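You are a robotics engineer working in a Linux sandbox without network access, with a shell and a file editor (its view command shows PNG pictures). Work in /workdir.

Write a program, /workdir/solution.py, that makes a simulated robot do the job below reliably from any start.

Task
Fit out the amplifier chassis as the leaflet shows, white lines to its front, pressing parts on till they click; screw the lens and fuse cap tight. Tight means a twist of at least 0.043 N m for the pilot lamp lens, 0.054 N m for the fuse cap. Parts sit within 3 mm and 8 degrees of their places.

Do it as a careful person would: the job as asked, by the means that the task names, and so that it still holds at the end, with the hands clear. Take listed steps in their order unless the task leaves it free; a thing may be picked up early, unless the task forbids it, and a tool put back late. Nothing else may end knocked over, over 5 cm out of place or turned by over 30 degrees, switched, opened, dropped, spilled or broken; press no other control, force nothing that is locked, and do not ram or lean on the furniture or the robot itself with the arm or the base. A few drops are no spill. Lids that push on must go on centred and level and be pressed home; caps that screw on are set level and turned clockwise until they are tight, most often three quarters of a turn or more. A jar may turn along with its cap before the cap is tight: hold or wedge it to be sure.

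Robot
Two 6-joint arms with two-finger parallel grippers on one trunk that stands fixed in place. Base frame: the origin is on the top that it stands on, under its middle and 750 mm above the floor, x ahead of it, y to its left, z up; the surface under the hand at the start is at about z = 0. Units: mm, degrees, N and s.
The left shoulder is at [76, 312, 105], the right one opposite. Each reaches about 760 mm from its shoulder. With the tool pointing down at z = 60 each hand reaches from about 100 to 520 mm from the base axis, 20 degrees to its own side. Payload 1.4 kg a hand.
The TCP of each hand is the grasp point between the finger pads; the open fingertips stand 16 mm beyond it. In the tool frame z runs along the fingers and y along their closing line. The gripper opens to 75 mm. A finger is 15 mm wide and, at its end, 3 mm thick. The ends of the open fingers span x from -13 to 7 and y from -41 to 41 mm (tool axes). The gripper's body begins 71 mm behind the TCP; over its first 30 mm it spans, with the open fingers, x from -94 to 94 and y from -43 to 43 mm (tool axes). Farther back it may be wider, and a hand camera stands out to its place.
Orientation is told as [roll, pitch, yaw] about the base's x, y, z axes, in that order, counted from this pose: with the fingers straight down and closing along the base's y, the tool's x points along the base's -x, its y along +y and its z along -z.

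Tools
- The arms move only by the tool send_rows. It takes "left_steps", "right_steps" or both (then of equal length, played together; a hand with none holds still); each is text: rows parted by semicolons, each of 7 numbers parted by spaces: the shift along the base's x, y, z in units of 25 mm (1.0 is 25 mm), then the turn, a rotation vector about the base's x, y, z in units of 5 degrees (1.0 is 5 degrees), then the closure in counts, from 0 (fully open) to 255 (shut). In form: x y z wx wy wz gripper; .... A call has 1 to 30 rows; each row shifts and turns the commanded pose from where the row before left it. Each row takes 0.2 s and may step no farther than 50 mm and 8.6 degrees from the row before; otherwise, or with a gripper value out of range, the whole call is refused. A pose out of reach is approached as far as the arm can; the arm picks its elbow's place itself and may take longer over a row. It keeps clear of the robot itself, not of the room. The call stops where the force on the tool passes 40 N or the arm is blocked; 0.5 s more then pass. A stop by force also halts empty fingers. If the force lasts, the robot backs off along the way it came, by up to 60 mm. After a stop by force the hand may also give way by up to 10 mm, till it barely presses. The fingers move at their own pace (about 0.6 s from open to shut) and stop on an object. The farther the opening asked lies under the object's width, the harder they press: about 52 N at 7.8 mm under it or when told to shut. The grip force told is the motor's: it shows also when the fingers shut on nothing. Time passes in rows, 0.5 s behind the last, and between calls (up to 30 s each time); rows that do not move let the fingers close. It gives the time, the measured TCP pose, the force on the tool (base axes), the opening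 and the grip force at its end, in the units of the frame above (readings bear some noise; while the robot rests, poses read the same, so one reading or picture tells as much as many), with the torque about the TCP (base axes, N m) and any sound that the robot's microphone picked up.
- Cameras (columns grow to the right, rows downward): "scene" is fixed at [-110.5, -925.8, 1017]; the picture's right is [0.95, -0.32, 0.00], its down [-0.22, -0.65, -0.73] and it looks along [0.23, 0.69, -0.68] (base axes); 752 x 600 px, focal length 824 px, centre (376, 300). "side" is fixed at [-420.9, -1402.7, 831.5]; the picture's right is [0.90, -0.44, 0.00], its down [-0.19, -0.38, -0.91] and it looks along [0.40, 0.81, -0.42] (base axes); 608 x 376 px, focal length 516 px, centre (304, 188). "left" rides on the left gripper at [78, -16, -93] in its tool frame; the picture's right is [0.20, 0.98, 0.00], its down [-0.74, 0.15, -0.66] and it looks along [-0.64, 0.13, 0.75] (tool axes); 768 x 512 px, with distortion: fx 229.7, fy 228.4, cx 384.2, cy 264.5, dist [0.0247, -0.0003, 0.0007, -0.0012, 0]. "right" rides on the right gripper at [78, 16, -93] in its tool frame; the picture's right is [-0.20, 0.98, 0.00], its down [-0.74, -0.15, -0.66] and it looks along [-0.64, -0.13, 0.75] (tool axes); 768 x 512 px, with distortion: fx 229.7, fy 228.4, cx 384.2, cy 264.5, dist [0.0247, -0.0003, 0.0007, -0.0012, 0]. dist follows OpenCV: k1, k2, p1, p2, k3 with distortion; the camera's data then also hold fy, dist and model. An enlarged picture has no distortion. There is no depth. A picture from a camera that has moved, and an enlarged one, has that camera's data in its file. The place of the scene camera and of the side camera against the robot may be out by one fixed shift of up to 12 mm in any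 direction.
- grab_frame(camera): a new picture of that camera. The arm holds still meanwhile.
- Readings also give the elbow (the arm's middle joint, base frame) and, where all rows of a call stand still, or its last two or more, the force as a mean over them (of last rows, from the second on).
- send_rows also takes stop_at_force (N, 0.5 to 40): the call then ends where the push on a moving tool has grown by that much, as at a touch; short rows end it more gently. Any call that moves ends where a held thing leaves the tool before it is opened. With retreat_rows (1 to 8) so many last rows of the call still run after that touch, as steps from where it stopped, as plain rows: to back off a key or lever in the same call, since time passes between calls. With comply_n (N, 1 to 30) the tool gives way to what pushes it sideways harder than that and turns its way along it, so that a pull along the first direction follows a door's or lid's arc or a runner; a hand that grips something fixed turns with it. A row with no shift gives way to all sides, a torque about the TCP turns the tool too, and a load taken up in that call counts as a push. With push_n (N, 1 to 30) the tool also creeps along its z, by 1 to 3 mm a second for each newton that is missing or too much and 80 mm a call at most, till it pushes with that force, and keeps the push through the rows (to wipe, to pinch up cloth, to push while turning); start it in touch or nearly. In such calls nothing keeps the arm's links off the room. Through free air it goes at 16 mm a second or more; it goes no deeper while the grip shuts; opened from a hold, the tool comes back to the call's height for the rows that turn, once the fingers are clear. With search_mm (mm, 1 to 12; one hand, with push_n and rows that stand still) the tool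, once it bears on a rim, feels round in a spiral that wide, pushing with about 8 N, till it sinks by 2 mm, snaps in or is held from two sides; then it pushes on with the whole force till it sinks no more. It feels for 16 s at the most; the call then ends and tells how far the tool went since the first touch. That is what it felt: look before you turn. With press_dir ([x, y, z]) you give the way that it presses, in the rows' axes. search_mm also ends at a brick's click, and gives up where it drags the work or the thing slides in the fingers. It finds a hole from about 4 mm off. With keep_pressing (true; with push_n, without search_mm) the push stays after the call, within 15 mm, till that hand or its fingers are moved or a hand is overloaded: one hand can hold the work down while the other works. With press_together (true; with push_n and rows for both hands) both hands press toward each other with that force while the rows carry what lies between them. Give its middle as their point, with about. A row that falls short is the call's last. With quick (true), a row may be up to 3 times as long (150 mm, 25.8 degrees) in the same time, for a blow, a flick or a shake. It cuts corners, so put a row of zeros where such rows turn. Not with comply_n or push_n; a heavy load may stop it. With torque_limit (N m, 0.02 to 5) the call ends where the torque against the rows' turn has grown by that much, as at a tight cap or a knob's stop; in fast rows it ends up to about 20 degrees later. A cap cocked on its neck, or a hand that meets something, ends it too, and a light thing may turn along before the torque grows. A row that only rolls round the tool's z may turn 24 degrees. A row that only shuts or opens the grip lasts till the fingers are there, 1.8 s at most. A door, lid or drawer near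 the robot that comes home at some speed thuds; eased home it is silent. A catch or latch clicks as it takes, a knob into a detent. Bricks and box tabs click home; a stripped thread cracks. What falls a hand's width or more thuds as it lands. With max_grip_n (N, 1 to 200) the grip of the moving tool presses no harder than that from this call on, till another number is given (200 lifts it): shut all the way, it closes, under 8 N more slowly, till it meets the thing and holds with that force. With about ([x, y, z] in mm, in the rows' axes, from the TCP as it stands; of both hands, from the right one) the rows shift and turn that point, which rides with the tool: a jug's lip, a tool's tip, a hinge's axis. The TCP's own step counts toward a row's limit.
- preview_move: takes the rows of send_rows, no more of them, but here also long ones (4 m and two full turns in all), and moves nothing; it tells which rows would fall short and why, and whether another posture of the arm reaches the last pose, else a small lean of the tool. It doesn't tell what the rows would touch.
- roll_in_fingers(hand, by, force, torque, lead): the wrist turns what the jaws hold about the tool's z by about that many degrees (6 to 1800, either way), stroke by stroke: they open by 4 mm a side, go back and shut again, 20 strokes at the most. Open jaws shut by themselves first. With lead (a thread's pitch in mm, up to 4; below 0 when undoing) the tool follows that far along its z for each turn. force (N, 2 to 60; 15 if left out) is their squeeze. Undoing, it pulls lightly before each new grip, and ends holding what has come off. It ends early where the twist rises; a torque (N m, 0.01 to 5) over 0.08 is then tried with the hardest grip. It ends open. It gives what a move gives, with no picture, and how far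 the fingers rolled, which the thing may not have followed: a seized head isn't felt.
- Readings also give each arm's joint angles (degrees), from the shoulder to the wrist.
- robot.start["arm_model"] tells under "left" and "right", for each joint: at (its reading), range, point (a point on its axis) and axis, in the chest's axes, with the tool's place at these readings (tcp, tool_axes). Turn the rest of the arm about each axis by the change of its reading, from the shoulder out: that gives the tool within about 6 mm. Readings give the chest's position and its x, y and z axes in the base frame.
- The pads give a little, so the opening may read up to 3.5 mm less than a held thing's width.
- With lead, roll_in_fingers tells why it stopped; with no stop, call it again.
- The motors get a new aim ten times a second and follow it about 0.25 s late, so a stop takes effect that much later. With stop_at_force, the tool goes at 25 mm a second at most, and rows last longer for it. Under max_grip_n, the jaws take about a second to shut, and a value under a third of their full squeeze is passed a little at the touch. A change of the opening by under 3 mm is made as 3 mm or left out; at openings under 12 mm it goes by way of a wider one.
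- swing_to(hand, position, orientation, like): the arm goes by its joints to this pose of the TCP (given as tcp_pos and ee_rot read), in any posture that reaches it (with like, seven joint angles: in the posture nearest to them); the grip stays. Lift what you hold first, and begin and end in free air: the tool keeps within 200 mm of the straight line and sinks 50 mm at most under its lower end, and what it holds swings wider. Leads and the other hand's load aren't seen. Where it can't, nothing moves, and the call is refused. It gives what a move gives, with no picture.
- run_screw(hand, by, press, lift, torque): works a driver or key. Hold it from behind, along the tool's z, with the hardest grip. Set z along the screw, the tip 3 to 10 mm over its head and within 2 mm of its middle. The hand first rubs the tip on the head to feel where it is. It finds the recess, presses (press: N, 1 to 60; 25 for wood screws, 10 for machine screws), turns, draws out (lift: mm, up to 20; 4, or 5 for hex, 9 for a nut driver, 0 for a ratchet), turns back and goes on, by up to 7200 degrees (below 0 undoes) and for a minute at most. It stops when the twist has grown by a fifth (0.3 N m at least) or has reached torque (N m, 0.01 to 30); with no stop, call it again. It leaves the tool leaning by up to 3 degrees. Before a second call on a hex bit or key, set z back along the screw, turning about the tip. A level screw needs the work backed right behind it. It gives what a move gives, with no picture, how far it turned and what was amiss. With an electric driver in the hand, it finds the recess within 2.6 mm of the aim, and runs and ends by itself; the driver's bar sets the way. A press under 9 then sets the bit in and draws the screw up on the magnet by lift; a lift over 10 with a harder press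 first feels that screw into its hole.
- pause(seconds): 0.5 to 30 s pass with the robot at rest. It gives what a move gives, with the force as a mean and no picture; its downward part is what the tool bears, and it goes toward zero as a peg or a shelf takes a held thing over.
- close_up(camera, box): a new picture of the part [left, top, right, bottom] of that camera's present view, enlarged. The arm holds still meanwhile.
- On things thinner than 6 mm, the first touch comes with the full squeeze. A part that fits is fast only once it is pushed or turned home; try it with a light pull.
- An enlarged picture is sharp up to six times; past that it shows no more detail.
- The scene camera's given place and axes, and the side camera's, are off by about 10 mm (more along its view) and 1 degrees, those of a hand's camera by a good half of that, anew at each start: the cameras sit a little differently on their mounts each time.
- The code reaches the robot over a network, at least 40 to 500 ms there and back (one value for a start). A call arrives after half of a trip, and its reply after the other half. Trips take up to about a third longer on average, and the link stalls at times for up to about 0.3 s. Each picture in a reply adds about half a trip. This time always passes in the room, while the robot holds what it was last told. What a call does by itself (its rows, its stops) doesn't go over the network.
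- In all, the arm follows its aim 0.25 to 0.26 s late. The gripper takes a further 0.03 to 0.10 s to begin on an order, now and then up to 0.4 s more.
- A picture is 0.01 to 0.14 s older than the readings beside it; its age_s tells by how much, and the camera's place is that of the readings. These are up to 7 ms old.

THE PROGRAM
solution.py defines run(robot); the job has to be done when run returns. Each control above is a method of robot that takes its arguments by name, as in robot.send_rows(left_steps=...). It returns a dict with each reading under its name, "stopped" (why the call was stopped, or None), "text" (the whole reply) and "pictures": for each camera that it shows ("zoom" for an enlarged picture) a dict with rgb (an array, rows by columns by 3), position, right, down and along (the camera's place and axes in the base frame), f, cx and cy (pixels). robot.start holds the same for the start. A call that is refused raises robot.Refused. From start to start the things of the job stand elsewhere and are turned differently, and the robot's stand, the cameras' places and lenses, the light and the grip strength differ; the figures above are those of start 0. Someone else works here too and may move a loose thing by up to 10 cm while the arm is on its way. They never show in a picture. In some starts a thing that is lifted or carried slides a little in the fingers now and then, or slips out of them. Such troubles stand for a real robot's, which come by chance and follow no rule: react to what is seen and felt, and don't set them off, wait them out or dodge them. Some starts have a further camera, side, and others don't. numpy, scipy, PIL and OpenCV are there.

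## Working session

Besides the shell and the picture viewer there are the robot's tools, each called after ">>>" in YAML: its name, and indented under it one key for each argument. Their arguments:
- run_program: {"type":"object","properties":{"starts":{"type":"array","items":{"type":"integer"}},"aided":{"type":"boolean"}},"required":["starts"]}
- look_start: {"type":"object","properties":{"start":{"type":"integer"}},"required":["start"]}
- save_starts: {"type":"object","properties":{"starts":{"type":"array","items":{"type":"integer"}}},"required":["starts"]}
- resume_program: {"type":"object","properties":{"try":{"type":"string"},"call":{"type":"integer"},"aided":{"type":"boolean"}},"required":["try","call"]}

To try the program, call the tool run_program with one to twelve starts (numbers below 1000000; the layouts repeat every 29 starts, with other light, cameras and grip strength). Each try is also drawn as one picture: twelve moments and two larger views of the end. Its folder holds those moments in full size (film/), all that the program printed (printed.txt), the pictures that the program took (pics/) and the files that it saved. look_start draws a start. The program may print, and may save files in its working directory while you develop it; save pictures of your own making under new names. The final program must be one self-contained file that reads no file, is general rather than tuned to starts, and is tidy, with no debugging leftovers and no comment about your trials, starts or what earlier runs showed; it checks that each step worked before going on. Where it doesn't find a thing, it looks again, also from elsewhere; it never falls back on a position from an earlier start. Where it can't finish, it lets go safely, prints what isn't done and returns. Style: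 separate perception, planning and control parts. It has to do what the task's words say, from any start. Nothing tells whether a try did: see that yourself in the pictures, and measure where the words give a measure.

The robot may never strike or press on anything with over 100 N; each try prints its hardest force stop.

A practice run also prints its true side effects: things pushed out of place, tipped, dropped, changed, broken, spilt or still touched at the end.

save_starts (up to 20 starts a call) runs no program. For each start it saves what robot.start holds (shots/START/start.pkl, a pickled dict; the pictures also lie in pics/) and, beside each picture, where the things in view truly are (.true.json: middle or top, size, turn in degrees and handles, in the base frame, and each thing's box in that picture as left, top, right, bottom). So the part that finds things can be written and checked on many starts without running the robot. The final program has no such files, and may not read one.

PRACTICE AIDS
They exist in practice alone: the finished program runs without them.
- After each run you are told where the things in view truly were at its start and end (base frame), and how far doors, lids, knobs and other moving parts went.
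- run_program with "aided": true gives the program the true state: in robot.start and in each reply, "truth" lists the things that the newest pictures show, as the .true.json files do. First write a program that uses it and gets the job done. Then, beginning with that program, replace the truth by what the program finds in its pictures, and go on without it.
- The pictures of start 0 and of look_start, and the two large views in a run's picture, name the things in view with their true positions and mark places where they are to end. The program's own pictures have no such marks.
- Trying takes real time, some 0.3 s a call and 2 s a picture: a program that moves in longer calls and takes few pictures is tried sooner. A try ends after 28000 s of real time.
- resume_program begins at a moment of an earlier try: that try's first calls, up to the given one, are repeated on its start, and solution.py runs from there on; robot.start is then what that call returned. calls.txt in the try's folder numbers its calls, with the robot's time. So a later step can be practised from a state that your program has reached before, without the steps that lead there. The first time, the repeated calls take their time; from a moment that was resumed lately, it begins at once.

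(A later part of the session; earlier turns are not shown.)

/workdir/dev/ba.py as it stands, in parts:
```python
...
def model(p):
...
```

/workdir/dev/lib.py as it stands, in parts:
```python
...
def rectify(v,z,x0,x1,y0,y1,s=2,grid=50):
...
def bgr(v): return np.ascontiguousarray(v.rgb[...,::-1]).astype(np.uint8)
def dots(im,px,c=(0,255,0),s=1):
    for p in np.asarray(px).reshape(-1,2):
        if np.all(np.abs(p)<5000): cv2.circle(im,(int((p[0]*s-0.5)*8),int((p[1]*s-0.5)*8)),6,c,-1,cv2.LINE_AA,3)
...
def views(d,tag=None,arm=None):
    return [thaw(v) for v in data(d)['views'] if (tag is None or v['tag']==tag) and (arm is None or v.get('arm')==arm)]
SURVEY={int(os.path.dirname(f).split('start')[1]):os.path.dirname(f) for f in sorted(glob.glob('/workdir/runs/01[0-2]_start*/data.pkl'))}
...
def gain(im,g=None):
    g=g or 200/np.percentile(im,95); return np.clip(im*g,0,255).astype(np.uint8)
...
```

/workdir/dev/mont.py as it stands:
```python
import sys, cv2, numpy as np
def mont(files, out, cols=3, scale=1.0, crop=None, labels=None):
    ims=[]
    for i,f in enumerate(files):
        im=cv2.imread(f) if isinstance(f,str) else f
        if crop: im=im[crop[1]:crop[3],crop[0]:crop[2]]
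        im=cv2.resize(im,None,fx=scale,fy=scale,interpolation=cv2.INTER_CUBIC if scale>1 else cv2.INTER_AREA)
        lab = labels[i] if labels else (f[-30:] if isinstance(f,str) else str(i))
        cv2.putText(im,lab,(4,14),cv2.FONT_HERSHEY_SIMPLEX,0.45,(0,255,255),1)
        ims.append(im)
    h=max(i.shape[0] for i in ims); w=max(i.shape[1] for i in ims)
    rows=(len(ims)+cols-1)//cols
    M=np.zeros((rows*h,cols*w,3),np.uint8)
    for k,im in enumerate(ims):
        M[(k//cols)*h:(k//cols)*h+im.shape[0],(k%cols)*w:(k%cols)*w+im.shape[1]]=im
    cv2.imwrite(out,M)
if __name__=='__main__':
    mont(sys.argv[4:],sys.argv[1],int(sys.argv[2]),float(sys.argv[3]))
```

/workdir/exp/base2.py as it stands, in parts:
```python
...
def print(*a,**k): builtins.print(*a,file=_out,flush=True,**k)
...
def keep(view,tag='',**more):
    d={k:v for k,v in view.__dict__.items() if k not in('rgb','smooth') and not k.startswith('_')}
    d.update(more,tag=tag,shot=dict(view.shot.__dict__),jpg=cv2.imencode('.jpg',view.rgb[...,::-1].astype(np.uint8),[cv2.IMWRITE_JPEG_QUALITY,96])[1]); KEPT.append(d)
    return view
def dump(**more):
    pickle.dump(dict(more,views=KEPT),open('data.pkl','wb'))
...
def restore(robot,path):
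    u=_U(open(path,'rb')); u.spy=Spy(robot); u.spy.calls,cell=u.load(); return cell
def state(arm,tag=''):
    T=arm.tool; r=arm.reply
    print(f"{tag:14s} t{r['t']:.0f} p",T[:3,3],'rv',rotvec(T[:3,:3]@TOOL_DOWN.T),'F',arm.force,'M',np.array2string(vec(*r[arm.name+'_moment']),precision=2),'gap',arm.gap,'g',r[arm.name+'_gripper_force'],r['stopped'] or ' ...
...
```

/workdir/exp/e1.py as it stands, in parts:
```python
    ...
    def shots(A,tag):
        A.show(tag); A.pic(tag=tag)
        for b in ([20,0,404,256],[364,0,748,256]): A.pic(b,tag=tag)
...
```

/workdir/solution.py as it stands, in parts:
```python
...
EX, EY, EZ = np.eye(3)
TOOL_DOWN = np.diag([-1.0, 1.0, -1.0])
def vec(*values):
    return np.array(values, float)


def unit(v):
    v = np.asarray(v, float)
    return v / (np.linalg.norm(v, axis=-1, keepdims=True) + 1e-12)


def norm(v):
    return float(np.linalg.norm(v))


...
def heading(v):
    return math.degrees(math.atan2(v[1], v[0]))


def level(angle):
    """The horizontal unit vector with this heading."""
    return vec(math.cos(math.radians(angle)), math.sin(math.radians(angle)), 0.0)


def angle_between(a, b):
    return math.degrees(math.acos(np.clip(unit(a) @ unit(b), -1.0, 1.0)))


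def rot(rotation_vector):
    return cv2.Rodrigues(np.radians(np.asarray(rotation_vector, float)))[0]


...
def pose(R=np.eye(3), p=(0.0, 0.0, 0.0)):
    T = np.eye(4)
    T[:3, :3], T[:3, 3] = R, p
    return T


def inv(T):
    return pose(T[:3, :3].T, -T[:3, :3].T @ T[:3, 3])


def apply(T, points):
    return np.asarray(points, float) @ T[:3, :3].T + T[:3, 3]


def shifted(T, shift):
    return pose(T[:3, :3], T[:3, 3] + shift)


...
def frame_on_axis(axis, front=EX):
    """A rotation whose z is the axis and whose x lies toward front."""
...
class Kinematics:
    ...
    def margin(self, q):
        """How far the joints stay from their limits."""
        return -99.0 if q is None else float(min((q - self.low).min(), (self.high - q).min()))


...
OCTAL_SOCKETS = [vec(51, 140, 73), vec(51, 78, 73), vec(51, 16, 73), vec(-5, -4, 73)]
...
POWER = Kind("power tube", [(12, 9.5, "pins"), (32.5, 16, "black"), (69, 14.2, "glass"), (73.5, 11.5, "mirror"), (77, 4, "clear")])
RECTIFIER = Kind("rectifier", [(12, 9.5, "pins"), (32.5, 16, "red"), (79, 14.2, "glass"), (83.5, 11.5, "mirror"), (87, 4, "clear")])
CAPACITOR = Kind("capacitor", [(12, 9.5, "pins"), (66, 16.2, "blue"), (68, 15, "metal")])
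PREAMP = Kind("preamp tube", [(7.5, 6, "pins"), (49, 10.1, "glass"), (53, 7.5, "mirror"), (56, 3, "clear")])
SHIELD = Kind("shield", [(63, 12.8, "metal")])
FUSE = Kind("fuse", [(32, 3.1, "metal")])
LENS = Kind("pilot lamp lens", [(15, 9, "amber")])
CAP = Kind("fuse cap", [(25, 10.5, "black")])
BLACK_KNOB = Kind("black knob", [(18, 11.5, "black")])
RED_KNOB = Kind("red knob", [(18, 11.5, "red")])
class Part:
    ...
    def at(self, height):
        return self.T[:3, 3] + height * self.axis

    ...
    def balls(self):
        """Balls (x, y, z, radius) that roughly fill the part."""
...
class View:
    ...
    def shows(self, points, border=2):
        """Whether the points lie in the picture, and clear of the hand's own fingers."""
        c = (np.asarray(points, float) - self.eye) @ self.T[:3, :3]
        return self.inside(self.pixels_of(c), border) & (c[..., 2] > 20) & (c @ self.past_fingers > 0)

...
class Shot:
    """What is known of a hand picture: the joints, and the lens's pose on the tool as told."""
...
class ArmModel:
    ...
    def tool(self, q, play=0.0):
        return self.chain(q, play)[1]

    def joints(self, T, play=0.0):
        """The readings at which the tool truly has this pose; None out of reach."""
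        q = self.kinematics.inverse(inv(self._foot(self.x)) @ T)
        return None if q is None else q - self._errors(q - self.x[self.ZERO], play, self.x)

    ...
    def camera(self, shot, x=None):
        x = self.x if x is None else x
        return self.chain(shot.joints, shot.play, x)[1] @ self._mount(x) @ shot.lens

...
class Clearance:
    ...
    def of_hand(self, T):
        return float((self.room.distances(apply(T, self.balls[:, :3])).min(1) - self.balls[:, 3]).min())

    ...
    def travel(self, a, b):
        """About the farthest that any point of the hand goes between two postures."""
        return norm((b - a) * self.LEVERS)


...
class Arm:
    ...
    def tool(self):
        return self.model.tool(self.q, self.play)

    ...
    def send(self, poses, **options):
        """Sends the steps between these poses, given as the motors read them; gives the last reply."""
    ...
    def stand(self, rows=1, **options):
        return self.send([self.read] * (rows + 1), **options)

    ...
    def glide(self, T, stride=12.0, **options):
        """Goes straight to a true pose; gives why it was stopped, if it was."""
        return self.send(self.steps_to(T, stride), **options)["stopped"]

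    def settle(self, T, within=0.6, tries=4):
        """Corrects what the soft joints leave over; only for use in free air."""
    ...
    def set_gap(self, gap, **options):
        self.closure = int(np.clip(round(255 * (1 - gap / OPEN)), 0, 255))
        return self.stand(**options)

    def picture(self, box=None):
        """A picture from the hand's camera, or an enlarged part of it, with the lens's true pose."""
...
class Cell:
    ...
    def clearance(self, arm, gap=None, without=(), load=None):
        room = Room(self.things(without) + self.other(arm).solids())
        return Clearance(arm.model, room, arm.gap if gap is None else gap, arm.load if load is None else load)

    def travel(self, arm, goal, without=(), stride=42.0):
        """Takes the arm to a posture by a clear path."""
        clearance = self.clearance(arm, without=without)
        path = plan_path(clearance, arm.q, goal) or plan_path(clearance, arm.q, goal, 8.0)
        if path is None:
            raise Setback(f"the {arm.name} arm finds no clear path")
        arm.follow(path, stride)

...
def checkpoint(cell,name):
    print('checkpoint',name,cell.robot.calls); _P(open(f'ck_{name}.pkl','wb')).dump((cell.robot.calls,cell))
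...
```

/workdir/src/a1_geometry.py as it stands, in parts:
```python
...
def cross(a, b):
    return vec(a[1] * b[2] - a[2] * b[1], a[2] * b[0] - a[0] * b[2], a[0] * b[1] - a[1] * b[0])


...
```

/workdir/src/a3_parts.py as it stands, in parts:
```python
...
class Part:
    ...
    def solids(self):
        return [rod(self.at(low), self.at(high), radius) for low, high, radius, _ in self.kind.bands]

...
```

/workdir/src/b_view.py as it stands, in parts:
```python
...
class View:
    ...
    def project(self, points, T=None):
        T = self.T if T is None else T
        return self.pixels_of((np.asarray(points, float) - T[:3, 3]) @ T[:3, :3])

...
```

>>> run_program:
  starts: [12]
  aided: true

```text
start 12: the program ran to its end; ended at 66 s after 44 calls; force stops 0; side effects: none; picture: runs/013_start12/film.png
truly, at the start (base frame, mm): mains fuse middle [217.0, 447.0, 25.0], turned -90.0 degrees; power tube middle [331.0, 567.0, 51.0], turned -65.0 degrees; power tube middle [331.0, 451.0, 51.0], turned -120.0 degrees; rectifier tube middle [331.0, 625.0, 56.0], turned -75.0 degrees; filter capacitor middle [331.0, 509.0, 46.0], turned -110.0 degrees; preamp tube middle [226.0, 545.0, 19.0], turned -34.0 degrees; preamp tube middle [238.0, 499.0, 19.0], turned -171.0 degrees; preamp tube middle [223.0, 642.0, 19.0], turned -95.0 degrees; tube shield middle [339.0, -135.0, 41.0], turned -90.0 degrees; tube shield middle [339.0, -187.0, 41.0], turned -90.0 degrees; tube shield middle [219.0, -268.0, 20.0], turned -8.0 degrees; fuse cap middle [210.0, -222.0, 22.0], turned 25.0 degrees; amplifier knob middle [292.0, -33.0, 18.0], turned 35.0 degrees; amplifier knob middle [239.0, -101.0, 18.0], turned -29.0 degrees; amplifier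 knob middle [276.0, -143.0, 18.0], turned -80.0 degrees; amplifier knob middle [232.0, -152.0, 18.0], turned -149.0 degrees
truly, at the end (base frame, mm): mains fuse middle [217.0, 447.0, 25.0], turned -90.0 degrees; power tube middle [331.0, 567.0, 51.0], turned -65.0 degrees; power tube middle [331.0, 451.0, 51.0], turned -120.0 degrees; rectifier tube middle [331.0, 625.0, 56.0], turned -75.0 degrees; filter capacitor middle [331.0, 509.0, 46.0], turned -110.0 degrees; preamp tube middle [226.0, 545.0, 19.0], turned -34.0 degrees; preamp tube middle [238.0, 499.0, 19.0], turned -171.0 degrees; tube shield middle [339.0, -135.0, 41.0], turned -90.0 degrees; tube shield middle [339.0, -187.0, 41.0], turned -90.0 degrees; tube shield middle [219.0, -268.0, 20.0], turned -8.0 degrees; fuse cap middle [210.0, -222.0, 22.0], turned 25.0 degrees; pilot lamp lens middle [339.0, -84.0, 17.0], turned -90.0 degrees; amplifier knob middle [292.0, -33.0, 18.0], turned 35.0 degrees; amplifier knob middle [276.0, -143.0, 18.0], turned -80.0 degrees; amplifier knob middle [232.0, -152.0, 18.0], turned -149.0 degrees; amplifier knob middle [272.0, -249.0, 18.0], turned 41.0 degrees
calls 44 cpu 8 mem 179
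```

```bash
cd /workdir && cat > exp/prim.py <<'E'
def tr(cell,name,near):
    ts=[t for t in cell.robot.last if t['name'].startswith(name)]
    if not ts: return 'unseen'
    t=min(ts,key=lambda t:norm(vec(*t['centre'])-(259.3,cell.cy,0)-near)); return f"true {vec(*t['centre'])-(259.3,cell.cy,0)} yaw {t['yaw']} tilt {t['tilt']}"
NAMES={POWER:'power',RECTIFIER:'rect',CAPACITOR:'filter',PREAMP:'preamp',SHIELD:'tube sh',FUSE:'mains',LENS:'pilot',CAP:'fuse cap',BLACK_KNOB:'ampl',RED_KNOB:'ampl'}
def snap(cell,arm,part,tag,zoom=2.5):
    if arm.load is not None: part.T=arm.tool@arm.G
    w=vec(768,512)/2/zoom; lens=arm.model.camera(Shot(arm.q,arm.play,arm.model.shots[0].lens)); c=apply(inv(lens),part.middle)
    m=np.clip(c[:2]/c[2]*229+(384,264),w,(768,512)-w)
    v=keep(arm.picture([*(m-w),*(m+w)]),tag,part=part.T.copy(),kind=part.kind.name,tool=arm.tool)
    print('  snap',tag,'believed',part.middle,'line',round(heading(part.T[:3,0])),'tilt',round(angle_between(part.axis,EZ),1),tr(cell,NAMES[part.kind],part.middle)); return v
def hover(cell,arm,T,up,without=(),way=EZ):
    q=arm.model.joints(shifted(T,up*way)); print('  hover margin',round(arm.kinematics.margin(q)),q)
    cell.travel(arm,q,without); arm.settle(shifted(T,up*way))
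def grab(cell,arm,part,T,force=200,up=40,spare=14):
    arm.set_gap(2*part.kind.radius+spare)
    hover(cell,arm,T,up,way=-T[:3,2]); snap(cell,arm,part,'before')
    arm.glide(T,10); arm.settle(T); state(arm,'at grasp')
    arm.set_gap(0,max_grip_n=force); state(arm,'shut')
    arm.G=inv(arm.tool)@part.T; b=part.balls(); arm.load=np.column_stack([apply(inv(arm.tool),b[:,:3]),b[:,3]]); cell.parts.remove(part)
def letgo(cell,arm,part,up=30,spare=14):
    part.T=arm.tool@arm.G; arm.set_gap(2*part.kind.radius+spare,max_grip_n=200); state(arm,'opened'); arm.load=None; cell.parts.append(part)
    arm.glide(shifted(arm.tool,-up*arm.tool[:3,2]),10); snap(cell,arm,part,'after')
def upright(kind,foot,line=180): return Part(kind,pose(rot(EZ*line),foot))
def lying(kind,c,h): return Part(kind,pose(frame_on_axis(level(h),EZ),vec(*c)-level(h)*kind.length/2))
def best_top(cell,arm,part,depth,goal,up=30,keyed=True):
    best=None
    for yaw in range(0,360,10):
        T=pose(rot(EZ*yaw)@TOOL_DOWN,part.at(part.kind.length-depth))
        for spin in ([0] if keyed else range(0,360,20)):
            G=goal@pose(rot(EZ*spin))@inv(part.T)@T
            m=min(arm.kinematics.margin(arm.model.joints(X)) for X in (T,shifted(T,up*EZ),G,shifted(G,20*EZ)))
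            if best is None or m>best[0]:
                c=cell.clearance(arm,2*part.kind.radius+14,[part])
                if min(c.of_hand(T),c.of_hand(G))>2: best=(m,T,G)
    print('best margin',best[0]); return best[1:]
E
cat > exp/e6.py <<'E'
def run(robot):
    cell=restore(robot,'/workdir/runs/013_start12/ck_cal.pkl'); cell.cy=200; cell.robot.talk=False; arm=cell.left
    P=[upright(POWER,(71.8,251,12.5),-210),upright(CAPACITOR,(71.8,309,12.5),-200),upright(POWER,(71.8,367,12.5),-155),upright(RECTIFIER,(71.8,425,12.5),-165)]
    cell.parts=list(P)
    try:
        for part,sock,off,twist in ((P[0],0,(0,0,0),0),(P[2],1,(2,1,0),0),(P[1],3,(0,0,0),25)):
            print('=====',part.kind.name,off,twist)
            goal=pose(rot(EZ*(180+twist)),OCTAL_SOCKETS[sock]-12*EZ+off)
            T,G=best_top(cell,arm,part,22,goal)
            grab(cell,arm,part,T,up=42); arm.glide(shifted(T,25*EZ),8); state(arm,'lifted'); snap(cell,arm,part,'lifted')
            G=goal@inv(arm.G); hover(cell,arm,G,16); state(arm,'over'); snap(cell,arm,part,'over')
            cell.robot.talk=True
            for i in range(9):
                arm.send([arm.read,shifted(arm.read,-2*EZ),shifted(arm.read,-4*EZ)],**{}); state(arm,f'down {i}'); print('      foot',(arm.tool@arm.G)[:3,3]-goal[:3,3])
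                if arm.reply['stopped'] or 'click' in arm.reply['text']: break
                if i in(1,4): snap(cell,arm,part,'down')
            snap(cell,arm,part,'pressed')
            if 'click' not in arm.reply['text']:
                arm.stand(5,push_n=25,search_mm=4); state(arm,'search'); print('      foot',(arm.tool@arm.G)[:3,3]-goal[:3,3]); snap(cell,arm,part,'searched')
            cell.robot.talk=False
            letgo(cell,arm,part)
    except Exception: print(traceback.format_exc()); builtins.print('EXC')
    dump()
E
cat > b.sh <<'E'
#!/bin/sh
cat src/*.py exp/base2.py exp/prim.py exp/$1.py > solution.py; python -c "import ast;ast.parse(open('solution.py').read())"
E
chmod +x b.sh; ./b.sh e6
```

```text
(no output)
```

>>> resume_program:
  try: "013_start12"
  call: 44
  aided: true

```text
start 12: the program ran to its end; ended at 195 s after 108 calls; force stops 0; side effects: none; picture: runs/014_start12/film.png
truly, at the start (base frame, mm): mains fuse middle [217.0, 447.0, 25.0], turned -90.0 degrees; power tube middle [331.0, 567.0, 51.0], turned -65.0 degrees; power tube middle [331.0, 451.0, 51.0], turned -120.0 degrees; rectifier tube middle [331.0, 625.0, 56.0], turned -75.0 degrees; filter capacitor middle [331.0, 509.0, 46.0], turned -110.0 degrees; preamp tube middle [226.0, 545.0, 19.0], turned -34.0 degrees; preamp tube middle [238.0, 499.0, 19.0], turned -171.0 degrees; preamp tube middle [223.0, 642.0, 19.0], turned -95.0 degrees; tube shield middle [339.0, -135.0, 41.0], turned -90.0 degrees; tube shield middle [339.0, -187.0, 41.0], turned -90.0 degrees; tube shield middle [219.0, -268.0, 20.0], turned -8.0 degrees; fuse cap middle [210.0, -222.0, 22.0], turned 25.0 degrees; amplifier knob middle [292.0, -33.0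, 18.0], turned 35.0 degrees; amplifier knob middle [239.0, -101.0, 18.0], turned -29.0 degrees; amplifier knob middle [276.0, -143.0, 18.0], turned -80.0 degrees; amplifier knob middle [232.0, -152.0, 18.0], turned -149.0 degrees
truly, at the end (base frame, mm): mains fuse middle [217.0, 447.0, 25.0], turned -90.0 degrees; power tube middle [310.0, 278.0, 99.0], turned -90.0 degrees; power tube middle [310.0, 340.0, 99.0], turned -90.0 degrees; rectifier tube middle [331.0, 625.0, 56.0], turned -75.0 degrees; filter capacitor middle [253.0, 196.0, 99.0], turned -65.0 degrees; preamp tube middle [224.0, 547.0, 19.0], turned 142.0 degrees; preamp tube middle [235.0, 498.0, 19.0], turned -172.0 degrees; preamp tube middle [222.0, 637.0, 19.0], turned -98.0 degrees; tube shield middle [339.0, -135.0, 41.0], turned -90.0 degrees; tube shield middle [339.0, -187.0, 41.0], turned -90.0 degrees; tube shield middle [219.0, -268.0, 20.0], turned -8.0 degrees; fuse cap middle [210.0, -222.0, 22.0], turned 25.0 degrees; pilot lamp lens middle [339.0, -84.0, 17.0], turned -90.0 degrees; amplifier knob middle [292.0, -33.0, 18.0], turned 35.0 degrees; amplifier knob middle [276.0, -143.0, 18.0], turned -80.0 degrees; amplifier knob middle [232.0, -152.0, 18.0], turned -149.0 degrees
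```

```bash
cd /workdir && cat $(ls -d runs/*/ | tail -1)log.txt | cut -c1-330
```

```text
===== power tube (0, 0, 0) 0
best margin 9.842239779896758
  hover margin 16 [ 21.    6.9 101.5  72.5   0.  100.5]
  snap before believed [ 71.8 251.   51. ] line 150 tilt 0.0 true [ 71.7 251.   51. ] yaw -120.0 tilt 0
at grasp       t79 p [ 71.8 251.5  67.3] rv [ -0.2   0.1 -79.9] F [-0.2 -0.4 -0.1] M [ 0.   -0.02  0.  ] gap 46.1 g 0.0 
shut           t80 p [ 71.7 251.3  68.1] rv [ -0.    0.1 -79.8] F [ 0.1 -0.1 -0.2] M [-0.01  0.    0.02] gap 27.4 g 50.8 
lifted         t81 p [ 69.5 250.8  89.8] rv [ -0.2   0.2 -79.9] F [-0.1  0.6 -0.8] M [ 0.01  0.   -0.01] gap 27.4 g 50.7 
  snap lifted believed [ 69.6 250.4  72.7] line 150 tilt 0.2 true [ 69.7 250.   73. ] yaw -120.0 tilt 1
  hover margin 11 [  1.7   2.6 101.1  77.5   0.5  51. ]
over           t88 p [ 50.8 140.2 131.9] rv [ -0.    0.3 -49.9] F [-1.4 -1.1 -1.7] M [0.01 0.01 0.  ] gap 27.4 g 50.7 
  snap over believed [ 51.  140.  114.9] line 180 tilt 0.2 true [ 50.7 140.  115. ] yaw -90.0 tilt 0
   > 66 send_rows {} left joints allow a turn about the tool's z of: [60.0, -180.0]
down 0         t89 p [ 52.  140.7 129.5] rv [ -0.2  -0.3 -49.8] F [ 0.3  0.  -0.3] M [-0.01 -0.01  0.01] gap 27.4 g 51.0 
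      foot [ 1.5  0.2 13. ]
   > 67 send_rows {} left joints allow a turn about the tool's z of: [60.0, -180.0]
down 1         t90 p [ 52.  140.8 127.9] rv [  0.   -0.6 -49.8] F [ 1.4 -0.2  2.9] M [-0.04  0.    0.04] gap 27.4 g 50.9 
      foot [ 1.9  0.3 11.4]
  snap down believed [ 52.4 140.5 110.9] line 180 tilt 0.7 true [ 52.7 140.  111. ] yaw -90.0 tilt 0
   > 69 send_rows {} left joints allow a turn about the tool's z of: [60.0, -180.0]
down 2         t91 p [ 52.  140.4 127.8] rv [  0.1  -0.7 -49.8] F [ 1.6 -1.3  6.5] M [-0.01 -0.02  0.  ] gap 27.4 g 50.9 
      foot [ 2.  -0.1 11.3]
   > 70 send_rows {} left joints allow a turn about the tool's z of: [60.0, -180.0]
down 3         t92 p [ 51.3 140.5 127.6] rv [  0.4  -1.3 -49.7] F [ 1.4 -0.6  8.2] M [-0.1  -0.05 -0.01] gap 27.4 g 51.2 
      foot [ 2.   0.1 11. ]
   > 71 send_rows {} left joints allow a turn about the tool's z of: [60.0, -180.0]
down 4         t93 p [ 51.  140.7 127.3] rv [  0.5  -1.7 -49.7] F [ 0.4 -0.8 11. ] M [-0.15 -0.04  0.  ] gap 27.4 g 50.6 
      foot [ 2.   0.2 10.7]
  snap down believed [ 51.8 140.4 110.2] line -180 tilt 1.8 true [ 51.7 140.  111. ] yaw -90.0 tilt 2
   > 73 send_rows {} left joints allow a turn about the tool's z of: [60.0, -180.0]
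down 5         t94 p [ 50.5 140.6 127.2] rv [  0.6  -1.9 -49.7] F [ 0.  -2.1 13.5] M [-0.17 -0.08 -0.01] gap 27.4 g 50.9 
      foot [ 1.7  0.2 10.6]
   > 74 send_rows {} left joints allow a turn about the tool's z of: [60.0, -180.0]
down 6         t96 p [ 50.3 140.6 126.9] rv [  0.8  -2.2 -49.6] F [ 0.1 -2.1 16.2] M [-0.22 -0.08  0.  ] gap 27.4 g 50.9 
      foot [ 1.8  0.2 10.3]
   > 75 send_rows {} left joints allow a turn about the tool's z of: [60.0, -180.0]
down 7         t96 p [ 50.  140.3 126.7] rv [  1.   -2.5 -49.6] F [-0.4 -1.5 18.3] M [-0.25 -0.07 -0.03] gap 27.4 g 51.1 
      foot [ 1.9 -0.  10.2]
   > 76 send_rows {} left joints allow a turn about the tool's z of: [60.0, -180.0]
down 8         t97 p [ 49.6 140.2 126.3] rv [  1.3  -2.8 -49.7] F [-1.  -2.1 20.4] M [-0.28 -0.08 -0.06] gap 27.4 g 50.5 
      foot [ 2.  -0.   9.8]
  snap pressed believed [ 50.8 140.  109.2] line -180 tilt 3.2 true [ 50.7 140.  111. ] yaw -90.0 tilt 3
   > 78 send_rows {'push_n': 25, 'search_mm': 4} left joints allow a turn about the tool's z of: [60.0, -180.0] | the left tool went since the first touch: [0.6, 0.3, -11.8] | heard: snap | stopped in row 5 (left hand): it sank and bears again, or is held from two sides; the commanded pose is now the measured one
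search         t104 p [ 50.2 140.2 115.8] rv [  1.6  -1.1 -50.2] F [ 0.2 -1.3 10.7] M [-0.26  0.19  0.07] gap 27.7 g 51.0 stopped in row 5 (left hand): it sank and bears again, or is held from two sides; the commanded pose is now the measured one
      foot [ 1.2  0.9 -0.7]
  snap searched believed [ 51.  140.3  98.7] line 180 tilt 1.9 true [ 50.7 140.   99. ] yaw -90.0 tilt 0
opened         t106 p [ 50.1 140.  115.8] rv [  1.6  -1.  -50.2] F [-0.2  0.2  0.1] M [-0.02  0.    0.02] gap 45.4 g 0.0 
  snap after believed [ 51.  140.3  98.7] line 180 tilt 1.9 true [ 50.7 140.   99. ] yaw -90.0 tilt 0
===== power tube (2, 1, 0) 0
best margin 9.874147283453766
  hover margin 7 [ 49.3  31.4  68.1  80.9  -0.4 -51.2]
  snap before believed [ 71.8 367.   51. ] line -155 tilt 0.0 true [ 71.7 367.   51. ] yaw -65.0 tilt 0
at grasp       t122 p [ 73.8 367.4  68.2] rv [ 0.1 -0.1 99.9] F [1.  1.1 0. ] M [ 0.    0.01 -0.01] gap 45.4 g 0.1 
shut           t124 p [ 72.2 367.4  67.9] rv [ 0.4  0.  99.9] F [0.1 0.4 0.4] M [0.02 0.03 0.  ] gap 27.4 g 50.7 
lifted         t125 p [ 70.4 366.6  87.2] rv [  0.3   0.6 100. ] F [-0.9 -0.3 -0.4] M [ 0.    0.01 -0.02] gap 27.4 g 50.8 
  snap lifted believed [ 69.9 366.   70.3] line -155 tilt 0.5 true [ 70.7 366.   70. ] yaw -65.0 tilt 1
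  hover margin 10 [  4.7  -0.3 103.9  77.5   0.3 -70.7]
over           t132 p [ 53.2  79.3 132.3] rv [ 0.8 -0.2 75. ] F [-0.1 -0.4  0.5] M [ 0.   -0.02 -0.04] gap 27.0 g 50.6 
  snap over believed [ 52.6  79.2 115.3] line -180 tilt 0.4 true [ 53.7  79.  115. ] yaw -90.0 tilt 1
   > 103 send_rows {} left joints allow a turn about the tool's z of: [200.0, -40.0]
down 0         t133 p [ 53.7  78.6 129.1] rv [ 0.7 -0.2 75. ] F [0.9 0.7 0.1] M [-0.02  0.02  0.04] gap 27.0 g 51.3 
      foot [ 0.1 -0.3 12.6]
   > 104 send_rows {} left joints allow a turn about the tool's z of: [200.0, -40.0]
down 1         t134 p [ 53.6  79.1 127.8] rv [ 0.7 -0.4 75. ] F [1.5 0.5 3.7] M [0.02 0.01 0.01] gap 27.0 g 51.1 
      foot [ 0.1  0.2 11.3]
  snap down believed [ 53.   79.  110.8] line -180 tilt 0.4 true [ 53.7  79.  111. ] yaw -90.0 tilt 1
   > 106 send_rows {} left joints allow a turn about the tool's z of: [200.0, -40.0]
down 2         t135 p [ 53.2  78.8 127.7] rv [ 0.2 -1.  75. ] F [-0.2  0.3  5.9] M [0.04 0.01 0.  ] gap 27.0 g 50.9 
      foot [ 0.4  0.  11.2]
   > 107 send_rows {} left joints allow a turn about the tool's z of: [200.0, -40.0]
down 3         t136 p [ 52.9  79.  127.5] rv [ 0.  -1.3 75. ] F [0.1 1.  7.9] M [ 0.04 -0.04  0.01] gap 27.0 g 50.7 
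      foot [ 0.4  0.2 11. ]
   > 108 send_rows {} left joints allow a turn about the tool's z of: [200.0, -40.0]
down 4         t137 p [ 52.5  79.  127. ] rv [-0.3 -1.5 74.9] F [-0.6  0.9 11.8] M [0.2  0.03 0.02] gap 27.0 g 51.0 
      foot [ 0.4  0.1 10.5]
  snap down believed [ 52.4  78.9 110. ] line -180 tilt 1.5 true [ 52.7  79.  111. ] yaw -90.0 tilt 1
   > 110 send_rows {} left joints allow a turn about the tool's z of: [200.0, -40.0]
down 5         t138 p [ 52.5  78.9 126.9] rv [-0.3 -1.7 74.9] F [ 0.3  0.9 13.7] M [0.18 0.07 0.02] gap 27.0 g 51.0 
      foot [ 0.5  0.1 10.4]
   > 111 send_rows {} left joints allow a turn about the tool's z of: [200.0, -40.0]
down 6         t139 p [ 52.1  79.  126.7] rv [-0.6 -2.  74.9] F [ 0.5  0.4 16.6] M [0.25 0.05 0.  ] gap 27.0 g 51.1 
      foot [ 0.5  0.1 10.2]
   > 112 send_rows {} left joints allow a turn about the tool's z of: [200.0, -40.0]
down 7         t140 p [ 52.   78.9 126.5] rv [-0.8 -2.1 74.8] F [-0.9  2.7 20.7] M [0.34 0.09 0.03] gap 27.0 g 51.3 
      foot [ 0.5  0.  10. ]
   > 113 send_rows {} left joints allow a turn about the tool's z of: [200.0, -40.0]
down 8         t141 p [ 51.2  78.4 126.4] rv [-1.2 -2.8 74.8] F [-1.3  1.3 20.6] M [0.31 0.1  0.03] gap 27.0 g 51.1 
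      foot [ 0.5 -0.4 10. ]
  snap pressed believed [ 51.5  78.3 109.4] line 180 tilt 2.9 true [ 51.7  79.  111. ] yaw -90.0 tilt 3
   > 115 send_rows {'push_n': 25, 'search_mm': 4} left joints allow a turn about the tool's z of: [200.0, -40.0] | the left tool went since the first touch: [-0.5, -0.4, -12.3] | heard: snap | stopped in row 5 (left hand): it sank and bears again, or is held from two sides; the commanded pose is now the measured one
search         t149 p [ 50.6  78.4 115.3] rv [-1.1  0.5 75.6] F [-0.6  1.5 10.2] M [ 0.    0.46 -0.15] gap 27.0 g 51.1 stopped in row 5 (left hand): it sank and bears again, or is held from two sides; the commanded pose is now the measured one
      foot [-2.6 -2.1 -1.2]
  snap searched believed [50.1 77.8 98.3] line -179 tilt 1.4 true [50.7 78.  99. ] yaw -90.0 tilt 0
opened         t150 p [ 49.6  78.2 114.5] rv [-1.3 -0.1 75.5] F [1.2 0.4 0.9] M [-0.01  0.04  0.02] gap 46.1 g 0.1 
  snap after believed [50.1 77.8 98.3] line -179 tilt 1.4 true [50.7 78.  99. ] yaw -90.0 tilt 0
===== capacitor (0, 0, 0) 25
best margin 11.874890051230892
  hover margin 16 [30.2 14.1 94.9 71.8 -0.2 99.7]
  snap before believed [ 71.8 309.   46.5] line 160 tilt 0.0 true [ 71.7 309.   46. ] yaw -110.0 tilt 0
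at grasp       t166 p [ 71.4 309.   58.2] rv [ -0.1  -0.  -69.8] F [-0.1  0.   0.4] M [0.01 0.02 0.02] gap 46.1 g 0.0 
shut           t167 p [ 72.1 309.6  58. ] rv [  0.1   0.2 -70. ] F [0.6 0.3 0.4] M [-0.01 -0.04  0.02] gap 30.6 g 50.8 
lifted         t169 p [ 70.4 307.8  79. ] rv [ -0.8   0.4 -70. ] F [-0.8  0.9 -1.4] M [ 0.03 -0.01 -0.02] gap 30.6 g 51.0 
  snap lifted believed [ 70.  307.2  67.4] line 160 tilt 0.9 true [ 70.7 307.   67. ] yaw -110.0 tilt 1
  hover margin 13 [-26.5  -0.7 106.6  75.3   1.5  -2. ]
over           t175 p [ -5.2  -3.3 122.7] rv [  0.2   0.4 -25. ] F [-0.3  0.8 -0.3] M [0.   0.03 0.02] gap 30.6 g 50.5 
  snap over believed [ -5.   -3.9 111.1] line -155 tilt 0.3 true [ -4.3  -3.  111. ] yaw -65.0 tilt 1
   > 136 send_rows {} left joints allow a turn about the tool's z of: [130.0, -120.0]
down 0         t176 p [ -4.4  -2.4 118.6] rv [  0.4   0.4 -24.7] F [ 1.4 -0.7  0.4] M [0.02 0.02 0.05] gap 30.6 g 51.0 
      foot [ 0.7  1.3 12. ]
   > 137 send_rows {} left joints allow a turn about the tool's z of: [130.0, -120.0]
down 1         t177 p [ -4.9  -3.5 118. ] rv [  0.2   0.3 -24.9] F [ 0.6 -0.9  3.4] M [-0.02 -0.02  0.04] gap 30.6 g 50.6 
      foot [ 0.4  0.1 11.4]
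  snap down believed [ -4.6  -4.  106.4] line -155 tilt 0.2 true [ -3.3  -3.  106. ] yaw -65.0 tilt 1
   > 139 send_rows {} left joints allow a turn about the tool's z of: [130.0, -120.0]
down 2         t178 p [ -5.1  -3.6 117.8] rv [  0.1  -0.1 -25. ] F [0.8 0.4 6. ] M [ 0.01 -0.06 -0.02] gap 30.6 g 50.9 
      foot [ 0.4 -0.1 11.2]
   > 140 send_rows {} left joints allow a turn about the tool's z of: [130.0, -120.0]
down 3         t179 p [ -5.1  -3.3 117.6] rv [  0.1  -0.4 -24.9] F [ 1.2 -0.4 10.5] M [ 0.11 -0.03 -0.03] gap 30.6 g 51.2 
      foot [ 0.7  0.  11. ]
   > 141 send_rows {} left joints allow a turn about the tool's z of: [130.0, -120.0]
down 4         t180 p [ -4.9  -2.3 117.5] rv [ -0.   -0.8 -24.7] F [ 0.1 -1.7 13.8] M [ 0.09 -0.02  0.01] gap 30.6 g 51.2 
      foot [ 1.1  0.9 11. ]
  snap down believed [ -4.5  -2.9 106. ] line -155 tilt 1.0 true [ -4.3  -3.  106. ] yaw -65.0 tilt 1
   > 143 send_rows {} left joints allow a turn about the tool's z of: [130.0, -120.0]
down 5         t181 p [ -5.3  -2.5 117.3] rv [ -0.1  -1.2 -24.8] F [ 0.6  0.1 16.1] M [ 0.1  -0.09  0.  ] gap 30.6 g 50.1 
      foot [ 1.   0.6 10.8]
   > 144 send_rows {} left joints allow a turn about the tool's z of: [130.0, -120.0]
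down 6         t182 p [ -5.4  -2.4 117.2] rv [ -0.2  -1.5 -24.8] F [ 0.8 -0.6 19.7] M [ 0.15 -0.08  0.  ] gap 30.6 g 50.8 
      foot [ 1.2  0.7 10.7]
   > 145 send_rows {} left joints allow a turn about the tool's z of: [130.0, -120.0]
down 7         t183 p [ -5.5  -2.6 117.1] rv [ -0.2  -1.5 -24.9] F [ 1.2 -1.7 21.5] M [ 0.15 -0.05 -0.01] gap 30.6 g 51.4 
      foot [ 1.   0.4 10.6]
   > 146 send_rows {} left joints allow a turn about the tool's z of: [130.0, -120.0]
down 8         t184 p [ -6.6  -2.8 116.4] rv [ -0.2  -1.7 -24.9] F [ 0.2 -0.9 24.3] M [ 0.18 -0.06 -0.02] gap 30.6 g 51.1 
      foot [0.1 0.2 9.9]
  snap pressed believed [ -6.   -3.4 104.9] line -155 tilt 1.9 true [ -5.3  -2.  107. ] yaw -65.0 tilt 2
   > 148 send_rows {'push_n': 25, 'search_mm': 4} left joints allow a turn about the tool's z of: [130.0, -120.0] | the left tool went since the first touch: [-1.6, -1.6, -7.8] | stopped in row 5 (left hand): it sank and bears again, or is held from two sides; the commanded pose is now the measured one
search         t192 p [ -8.2  -4.3 110.4] rv [  0.   -2.1 -25.5] F [ 0.7 -0.4 10.1] M [ 0.04  0.09 -0.04] gap 30.6 g 50.4 stopped in row 5 (left hand): it sank and bears again, or is held from two sides; the commanded pose is now the measured one
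      foot [-1.2 -1.3  3.9]
  snap searched believed [-7.6 -5.  98.9] line -156 tilt 2.4 true [-6.3 -4.  99. ] yaw -65.0 tilt 2
opened         t194 p [ -7.9  -4.7 110.3] rv [ -0.1  -2.2 -25.5] F [0.4 0.4 0.4] M [0.   0.   0.04] gap 46.8 g 0.2 
  snap after believed [-7.6 -5.  98.9] line -156 tilt 2.4 true [-6.3 -4.  99. ] yaw -65.0 tilt 2
```

```bash
cd /workdir
cat > dev/t18.py <<'E'
exec(open('/workdir/dev/lib.py').read())
s=int(sys.argv[1]); V=views(SURVEY[s],'whole')
def best(c): return max([v for v in V if v.shows(vec(*c)[None],60).all()],key=lambda v:unit(v.eye-c)[2])
a=gain(rectify(best(vec(-30,360,19)),19,-130,100,220,480,2.5)); b=gain(rectify(best(vec(-20,-350,19)),21,-130,100,-500,-200,2.5))
cv2.imwrite('v/m1.png',np.hstack([a,b]))
E
python dev/t18.py 12
```

```text
(no output)
```

View /workdir/v/m1.png

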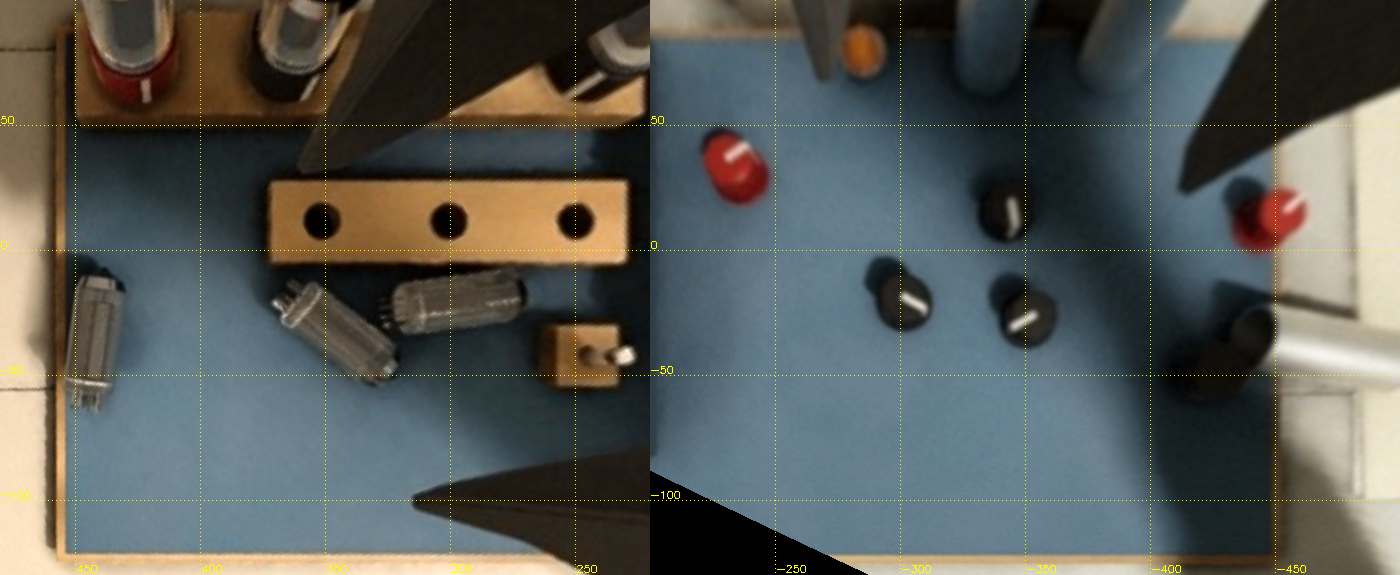

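```bash
cd /workdir && cat > exp/e7.py <<'E'
def side_pose(arm,part,h,tilt=0,flip=False,deep=7.5):
    a=part.axis*(1 if flip else -1)   # tool x
    z=unit(-EZ-a*(a@-EZ)); R=np.column_stack([a,cross(z,a),z]); R=rot(cross(part.axis,EZ)*-tilt)@R
    return pose(R,part.at(h)-R@vec(-3,0,deep))
def run(robot):
    cell=restore(robot,'/workdir/runs/013_start12/ck_cal.pkl'); cell.cy=200; arm=cell.left
    P=[upright(POWER,(71.8,251,12.5),-210),upright(CAPACITOR,(71.8,309,12.5),-200),upright(POWER,(71.8,367,12.5),-155),upright(RECTIFIER,(71.8,425,12.5),-165)]
    part=lying(PREAMP,(-36.3,442,19.1),-5); cell.parts=P+[part]
    try:
        T=side_pose(arm,part,39); print(T)
        grab(cell,arm,part,T,force=1,up=30)
        arm.glide(shifted(T,20*EZ),3); state(arm,'lift 20'); snap(cell,arm,part,'lift')
        arm.glide(shifted(T,60*EZ),5); state(arm,'lift 60'); snap(cell,arm,part,'lift')
        arm.stand(2,max_grip_n=8); state(arm,'8N'); snap(cell,arm,part,'8N')
        # wall: left end of the chassis... use the front wall
        R=rot(EZ*0)@TOOL_DOWN
        checkpoint(cell,'held')
        for f in (4,2,1):
            arm.stand(5,max_grip_n=f); state(arm,f'{f}N'); snap(cell,arm,part,f'{f}N')
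    except Exception: print(traceback.format_exc()); builtins.print('EXC')
    dump()
E
./b.sh e7; cat > dev/sn.py <<'E'
exec(open('/workdir/dev/lib.py').read())
d=sorted(glob.glob('/workdir/runs/*/'))[-1] if sys.argv[1]=='-' else glob.glob(f'/workdir/runs/{sys.argv[1]}*')[0]
V=views(d); sel=range(len(V)) if len(sys.argv)<3 or sys.argv[2]=='-' else [int(i) for i in sys.argv[2].split(',')]
ims=[]
for i in sel:
    v=V[i]; im=gain(bgr(v))
    if hasattr(v,'part') and len(sys.argv)<5:
        k=next(k for k in globals().values() if isinstance(k,Kind) and k.name==v.kind)
        for s in Part(k,v.part).solids():
            a=np.linspace(0,2*np.pi,13)
            for z in(-1,1): dots(im,v.project(apply(s.T,np.stack([s.half[0]*np.cos(a),s.half[0]*np.sin(a),0*a+z*s.half[2]],1))))
    ims.append(im)
sc=float(sys.argv[3]) if len(sys.argv)>3 else 0.5
mont(ims,'/workdir/v/m1.png',int(1600/768/sc),sc,labels=[f'{i} {V[i].tag}' for i in sel])
E
cat > l.sh <<'E'
#!/bin/sh
cat $(ls -d runs/*/ | tail -1)log.txt | cut -c1-${1:-260}
E
chmod +x l.sh
```

```text
(no output)
```

>>> resume_program:
  try: "013_start12"
  call: 44
  aided: true

```text
start 12: the program ran to its end; ended at 96 s after 25 calls; force stops 0; side effects: amp preamp2 is still touched; picture: runs/015_start12/film.png
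truly, at the start (base frame, mm): mains fuse middle [217.0, 447.0, 25.0], turned -90.0 degrees; power tube middle [331.0, 567.0, 51.0], turned -65.0 degrees; power tube middle [331.0, 451.0, 51.0], turned -120.0 degrees; rectifier tube middle [331.0, 625.0, 56.0], turned -75.0 degrees; filter capacitor middle [331.0, 509.0, 46.0], turned -110.0 degrees; preamp tube middle [226.0, 545.0, 19.0], turned -34.0 degrees; preamp tube middle [238.0, 499.0, 19.0], turned -171.0 degrees; preamp tube middle [223.0, 642.0, 19.0], turned -95.0 degrees; tube shield middle [339.0, -135.0, 41.0], turned -90.0 degrees; tube shield middle [339.0, -187.0, 41.0], turned -90.0 degrees; tube shield middle [219.0, -268.0, 20.0], turned -8.0 degrees; fuse cap middle [210.0, -222.0, 22.0], turned 25.0 degrees; amplifier knob middle [292.0, -33.0, 18.0], turned 35.0 degrees; amplifier knob middle [239.0, -101.0, 18.0], turned -29.0 degrees; amplifier knob middle [276.0, -143.0, 18.0], turned -80.0 degrees; amplifier knob middle [232.0, -152.0, 18.0], turned -149.0 degrees
truly, at the end (base frame, mm): mains fuse middle [217.0, 447.0, 25.0], turned -90.0 degrees; power tube middle [331.0, 567.0, 51.0], turned -65.0 degrees; power tube middle [331.0, 451.0, 51.0], turned -120.0 degrees; rectifier tube middle [332.0, 626.0, 56.0], turned -76.0 degrees; filter capacitor middle [331.0, 509.0, 46.0], turned -110.0 degrees; preamp tube middle [225.0, 546.0, 19.0], turned 142.0 degrees; preamp tube middle [235.0, 498.0, 19.0], turned -172.0 degrees; preamp tube middle [216.0, 635.0, 45.0], turned -92.0 degrees; tube shield middle [339.0, -135.0, 41.0], turned -90.0 degrees; tube shield middle [339.0, -187.0, 41.0], turned -90.0 degrees; tube shield middle [219.0, -268.0, 20.0], turned -8.0 degrees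; fuse cap middle [210.0, -222.0, 22.0], turned 25.0 degrees; pilot lamp lens middle [339.0, -84.0, 17.0], turned -90.0 degrees; amplifier knob middle [292.0, -33.0, 18.0], turned 35.0 degrees; amplifier knob middle [276.0, -143.0, 18.0], turned -80.0 degrees; amplifier knob middle [232.0, -152.0, 18.0], turned -149.0 degrees
```

```bash
cd /workdir && ./l.sh; python dev/sn.py -
```

```text
[[ -1.    0.1   0.  -28.3]
 [  0.1   1.    0.  441.3]
 [  0.    0.   -1.   26.6]
 [  0.    0.    0.    1. ]]
  hover margin 20 [57.2 30.  82.  68.2 -0.7 61.7]
  snap before believed [-36.3 442.   19.1] line 0 tilt 90.0 true [-36.3 442.   19. ] yaw -95.0 tilt 90
at grasp       t79 p [-25.  444.   32.2] rv [ 0.7 -1.5 -5.2] F [-4.6 -2.4 14.8] M [-0.14 -1.65 -0.18] gap 34.2 g 0.7 
shut           t84 p [-24.5 443.7  32.1] rv [ 0.7 -1.5 -5.2] F [-3.3 -1.1 13.9] M [-0.13 -1.42 -0.14] gap 34.2 g 1.0 
lift 20        t86 p [-28.9 436.8  35.4] rv [-1.3  0.9 -5.1] F [-2.4 -1.8  9.4] M [-0.01 -1.06 -0.17] gap 23.4 g 0.8 
  snap lift believed [-41.3 434.6  23. ] line 37 tilt 92.3 true [-36.3 438.   19. ] yaw -94.0 tilt 90
lift 60        t90 p [-38.  435.1  62.1] rv [-1.9  4.1 -4.8] F [-0.8 -1.9 -0.7] M [0.02 0.   0.02] gap 19.4 g 5.2 
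  snap lift believed [-51.1 432.8  50.4] line 23 tilt 95.5 true [-43.3 434.   44. ] yaw -92.0 tilt 92
8N             t91 p [-37.6 434.9  63.4] rv [-2.   4.2 -5.1] F [-0.3 -0.8 -0.6] M [ 0.    0.02 -0.02] gap 19.4 g 5.4 
  snap 8N believed [-50.7 432.6  51.6] line 23 tilt 95.5 true [-43.3 435.   45. ] yaw -92.0 tilt 92
checkpoint held 63
4N             t92 p [-37.6 434.9  63.5] rv [-2.   4.2 -5.1] F [-0.2 -0.4 -0.4] M [ 0.   -0.03  0.  ] gap 19.4 g 5.9 
  snap 4N believed [-50.7 432.6  51.7] line 23 tilt 95.5 true [-43.3 435.   45. ] yaw -92.0 tilt 92
2N             t94 p [-37.7 435.   63.4] rv [-2.   4.2 -5.1] F [-0.4 -0.3 -0.6] M [-0.02  0.    0.01] gap 19.4 g 5.2 
  snap 2N believed [-50.7 432.7  51.7] line 23 tilt 95.5 true [-43.3 435.   45. ] yaw -92.0 tilt 92
1N             t96 p [-38.4 435.1  63.8] rv [-2.1  4.3 -5. ] F [-0.2 -0.3  0. ] M [ 0.   -0.02  0.01] gap 19.4 g 5.2 
  snap 1N believed [-51.5 432.7  52.2] line 24 tilt 95.6 true [-43.3 435.   45. ] yaw -92.0 tilt 92
```

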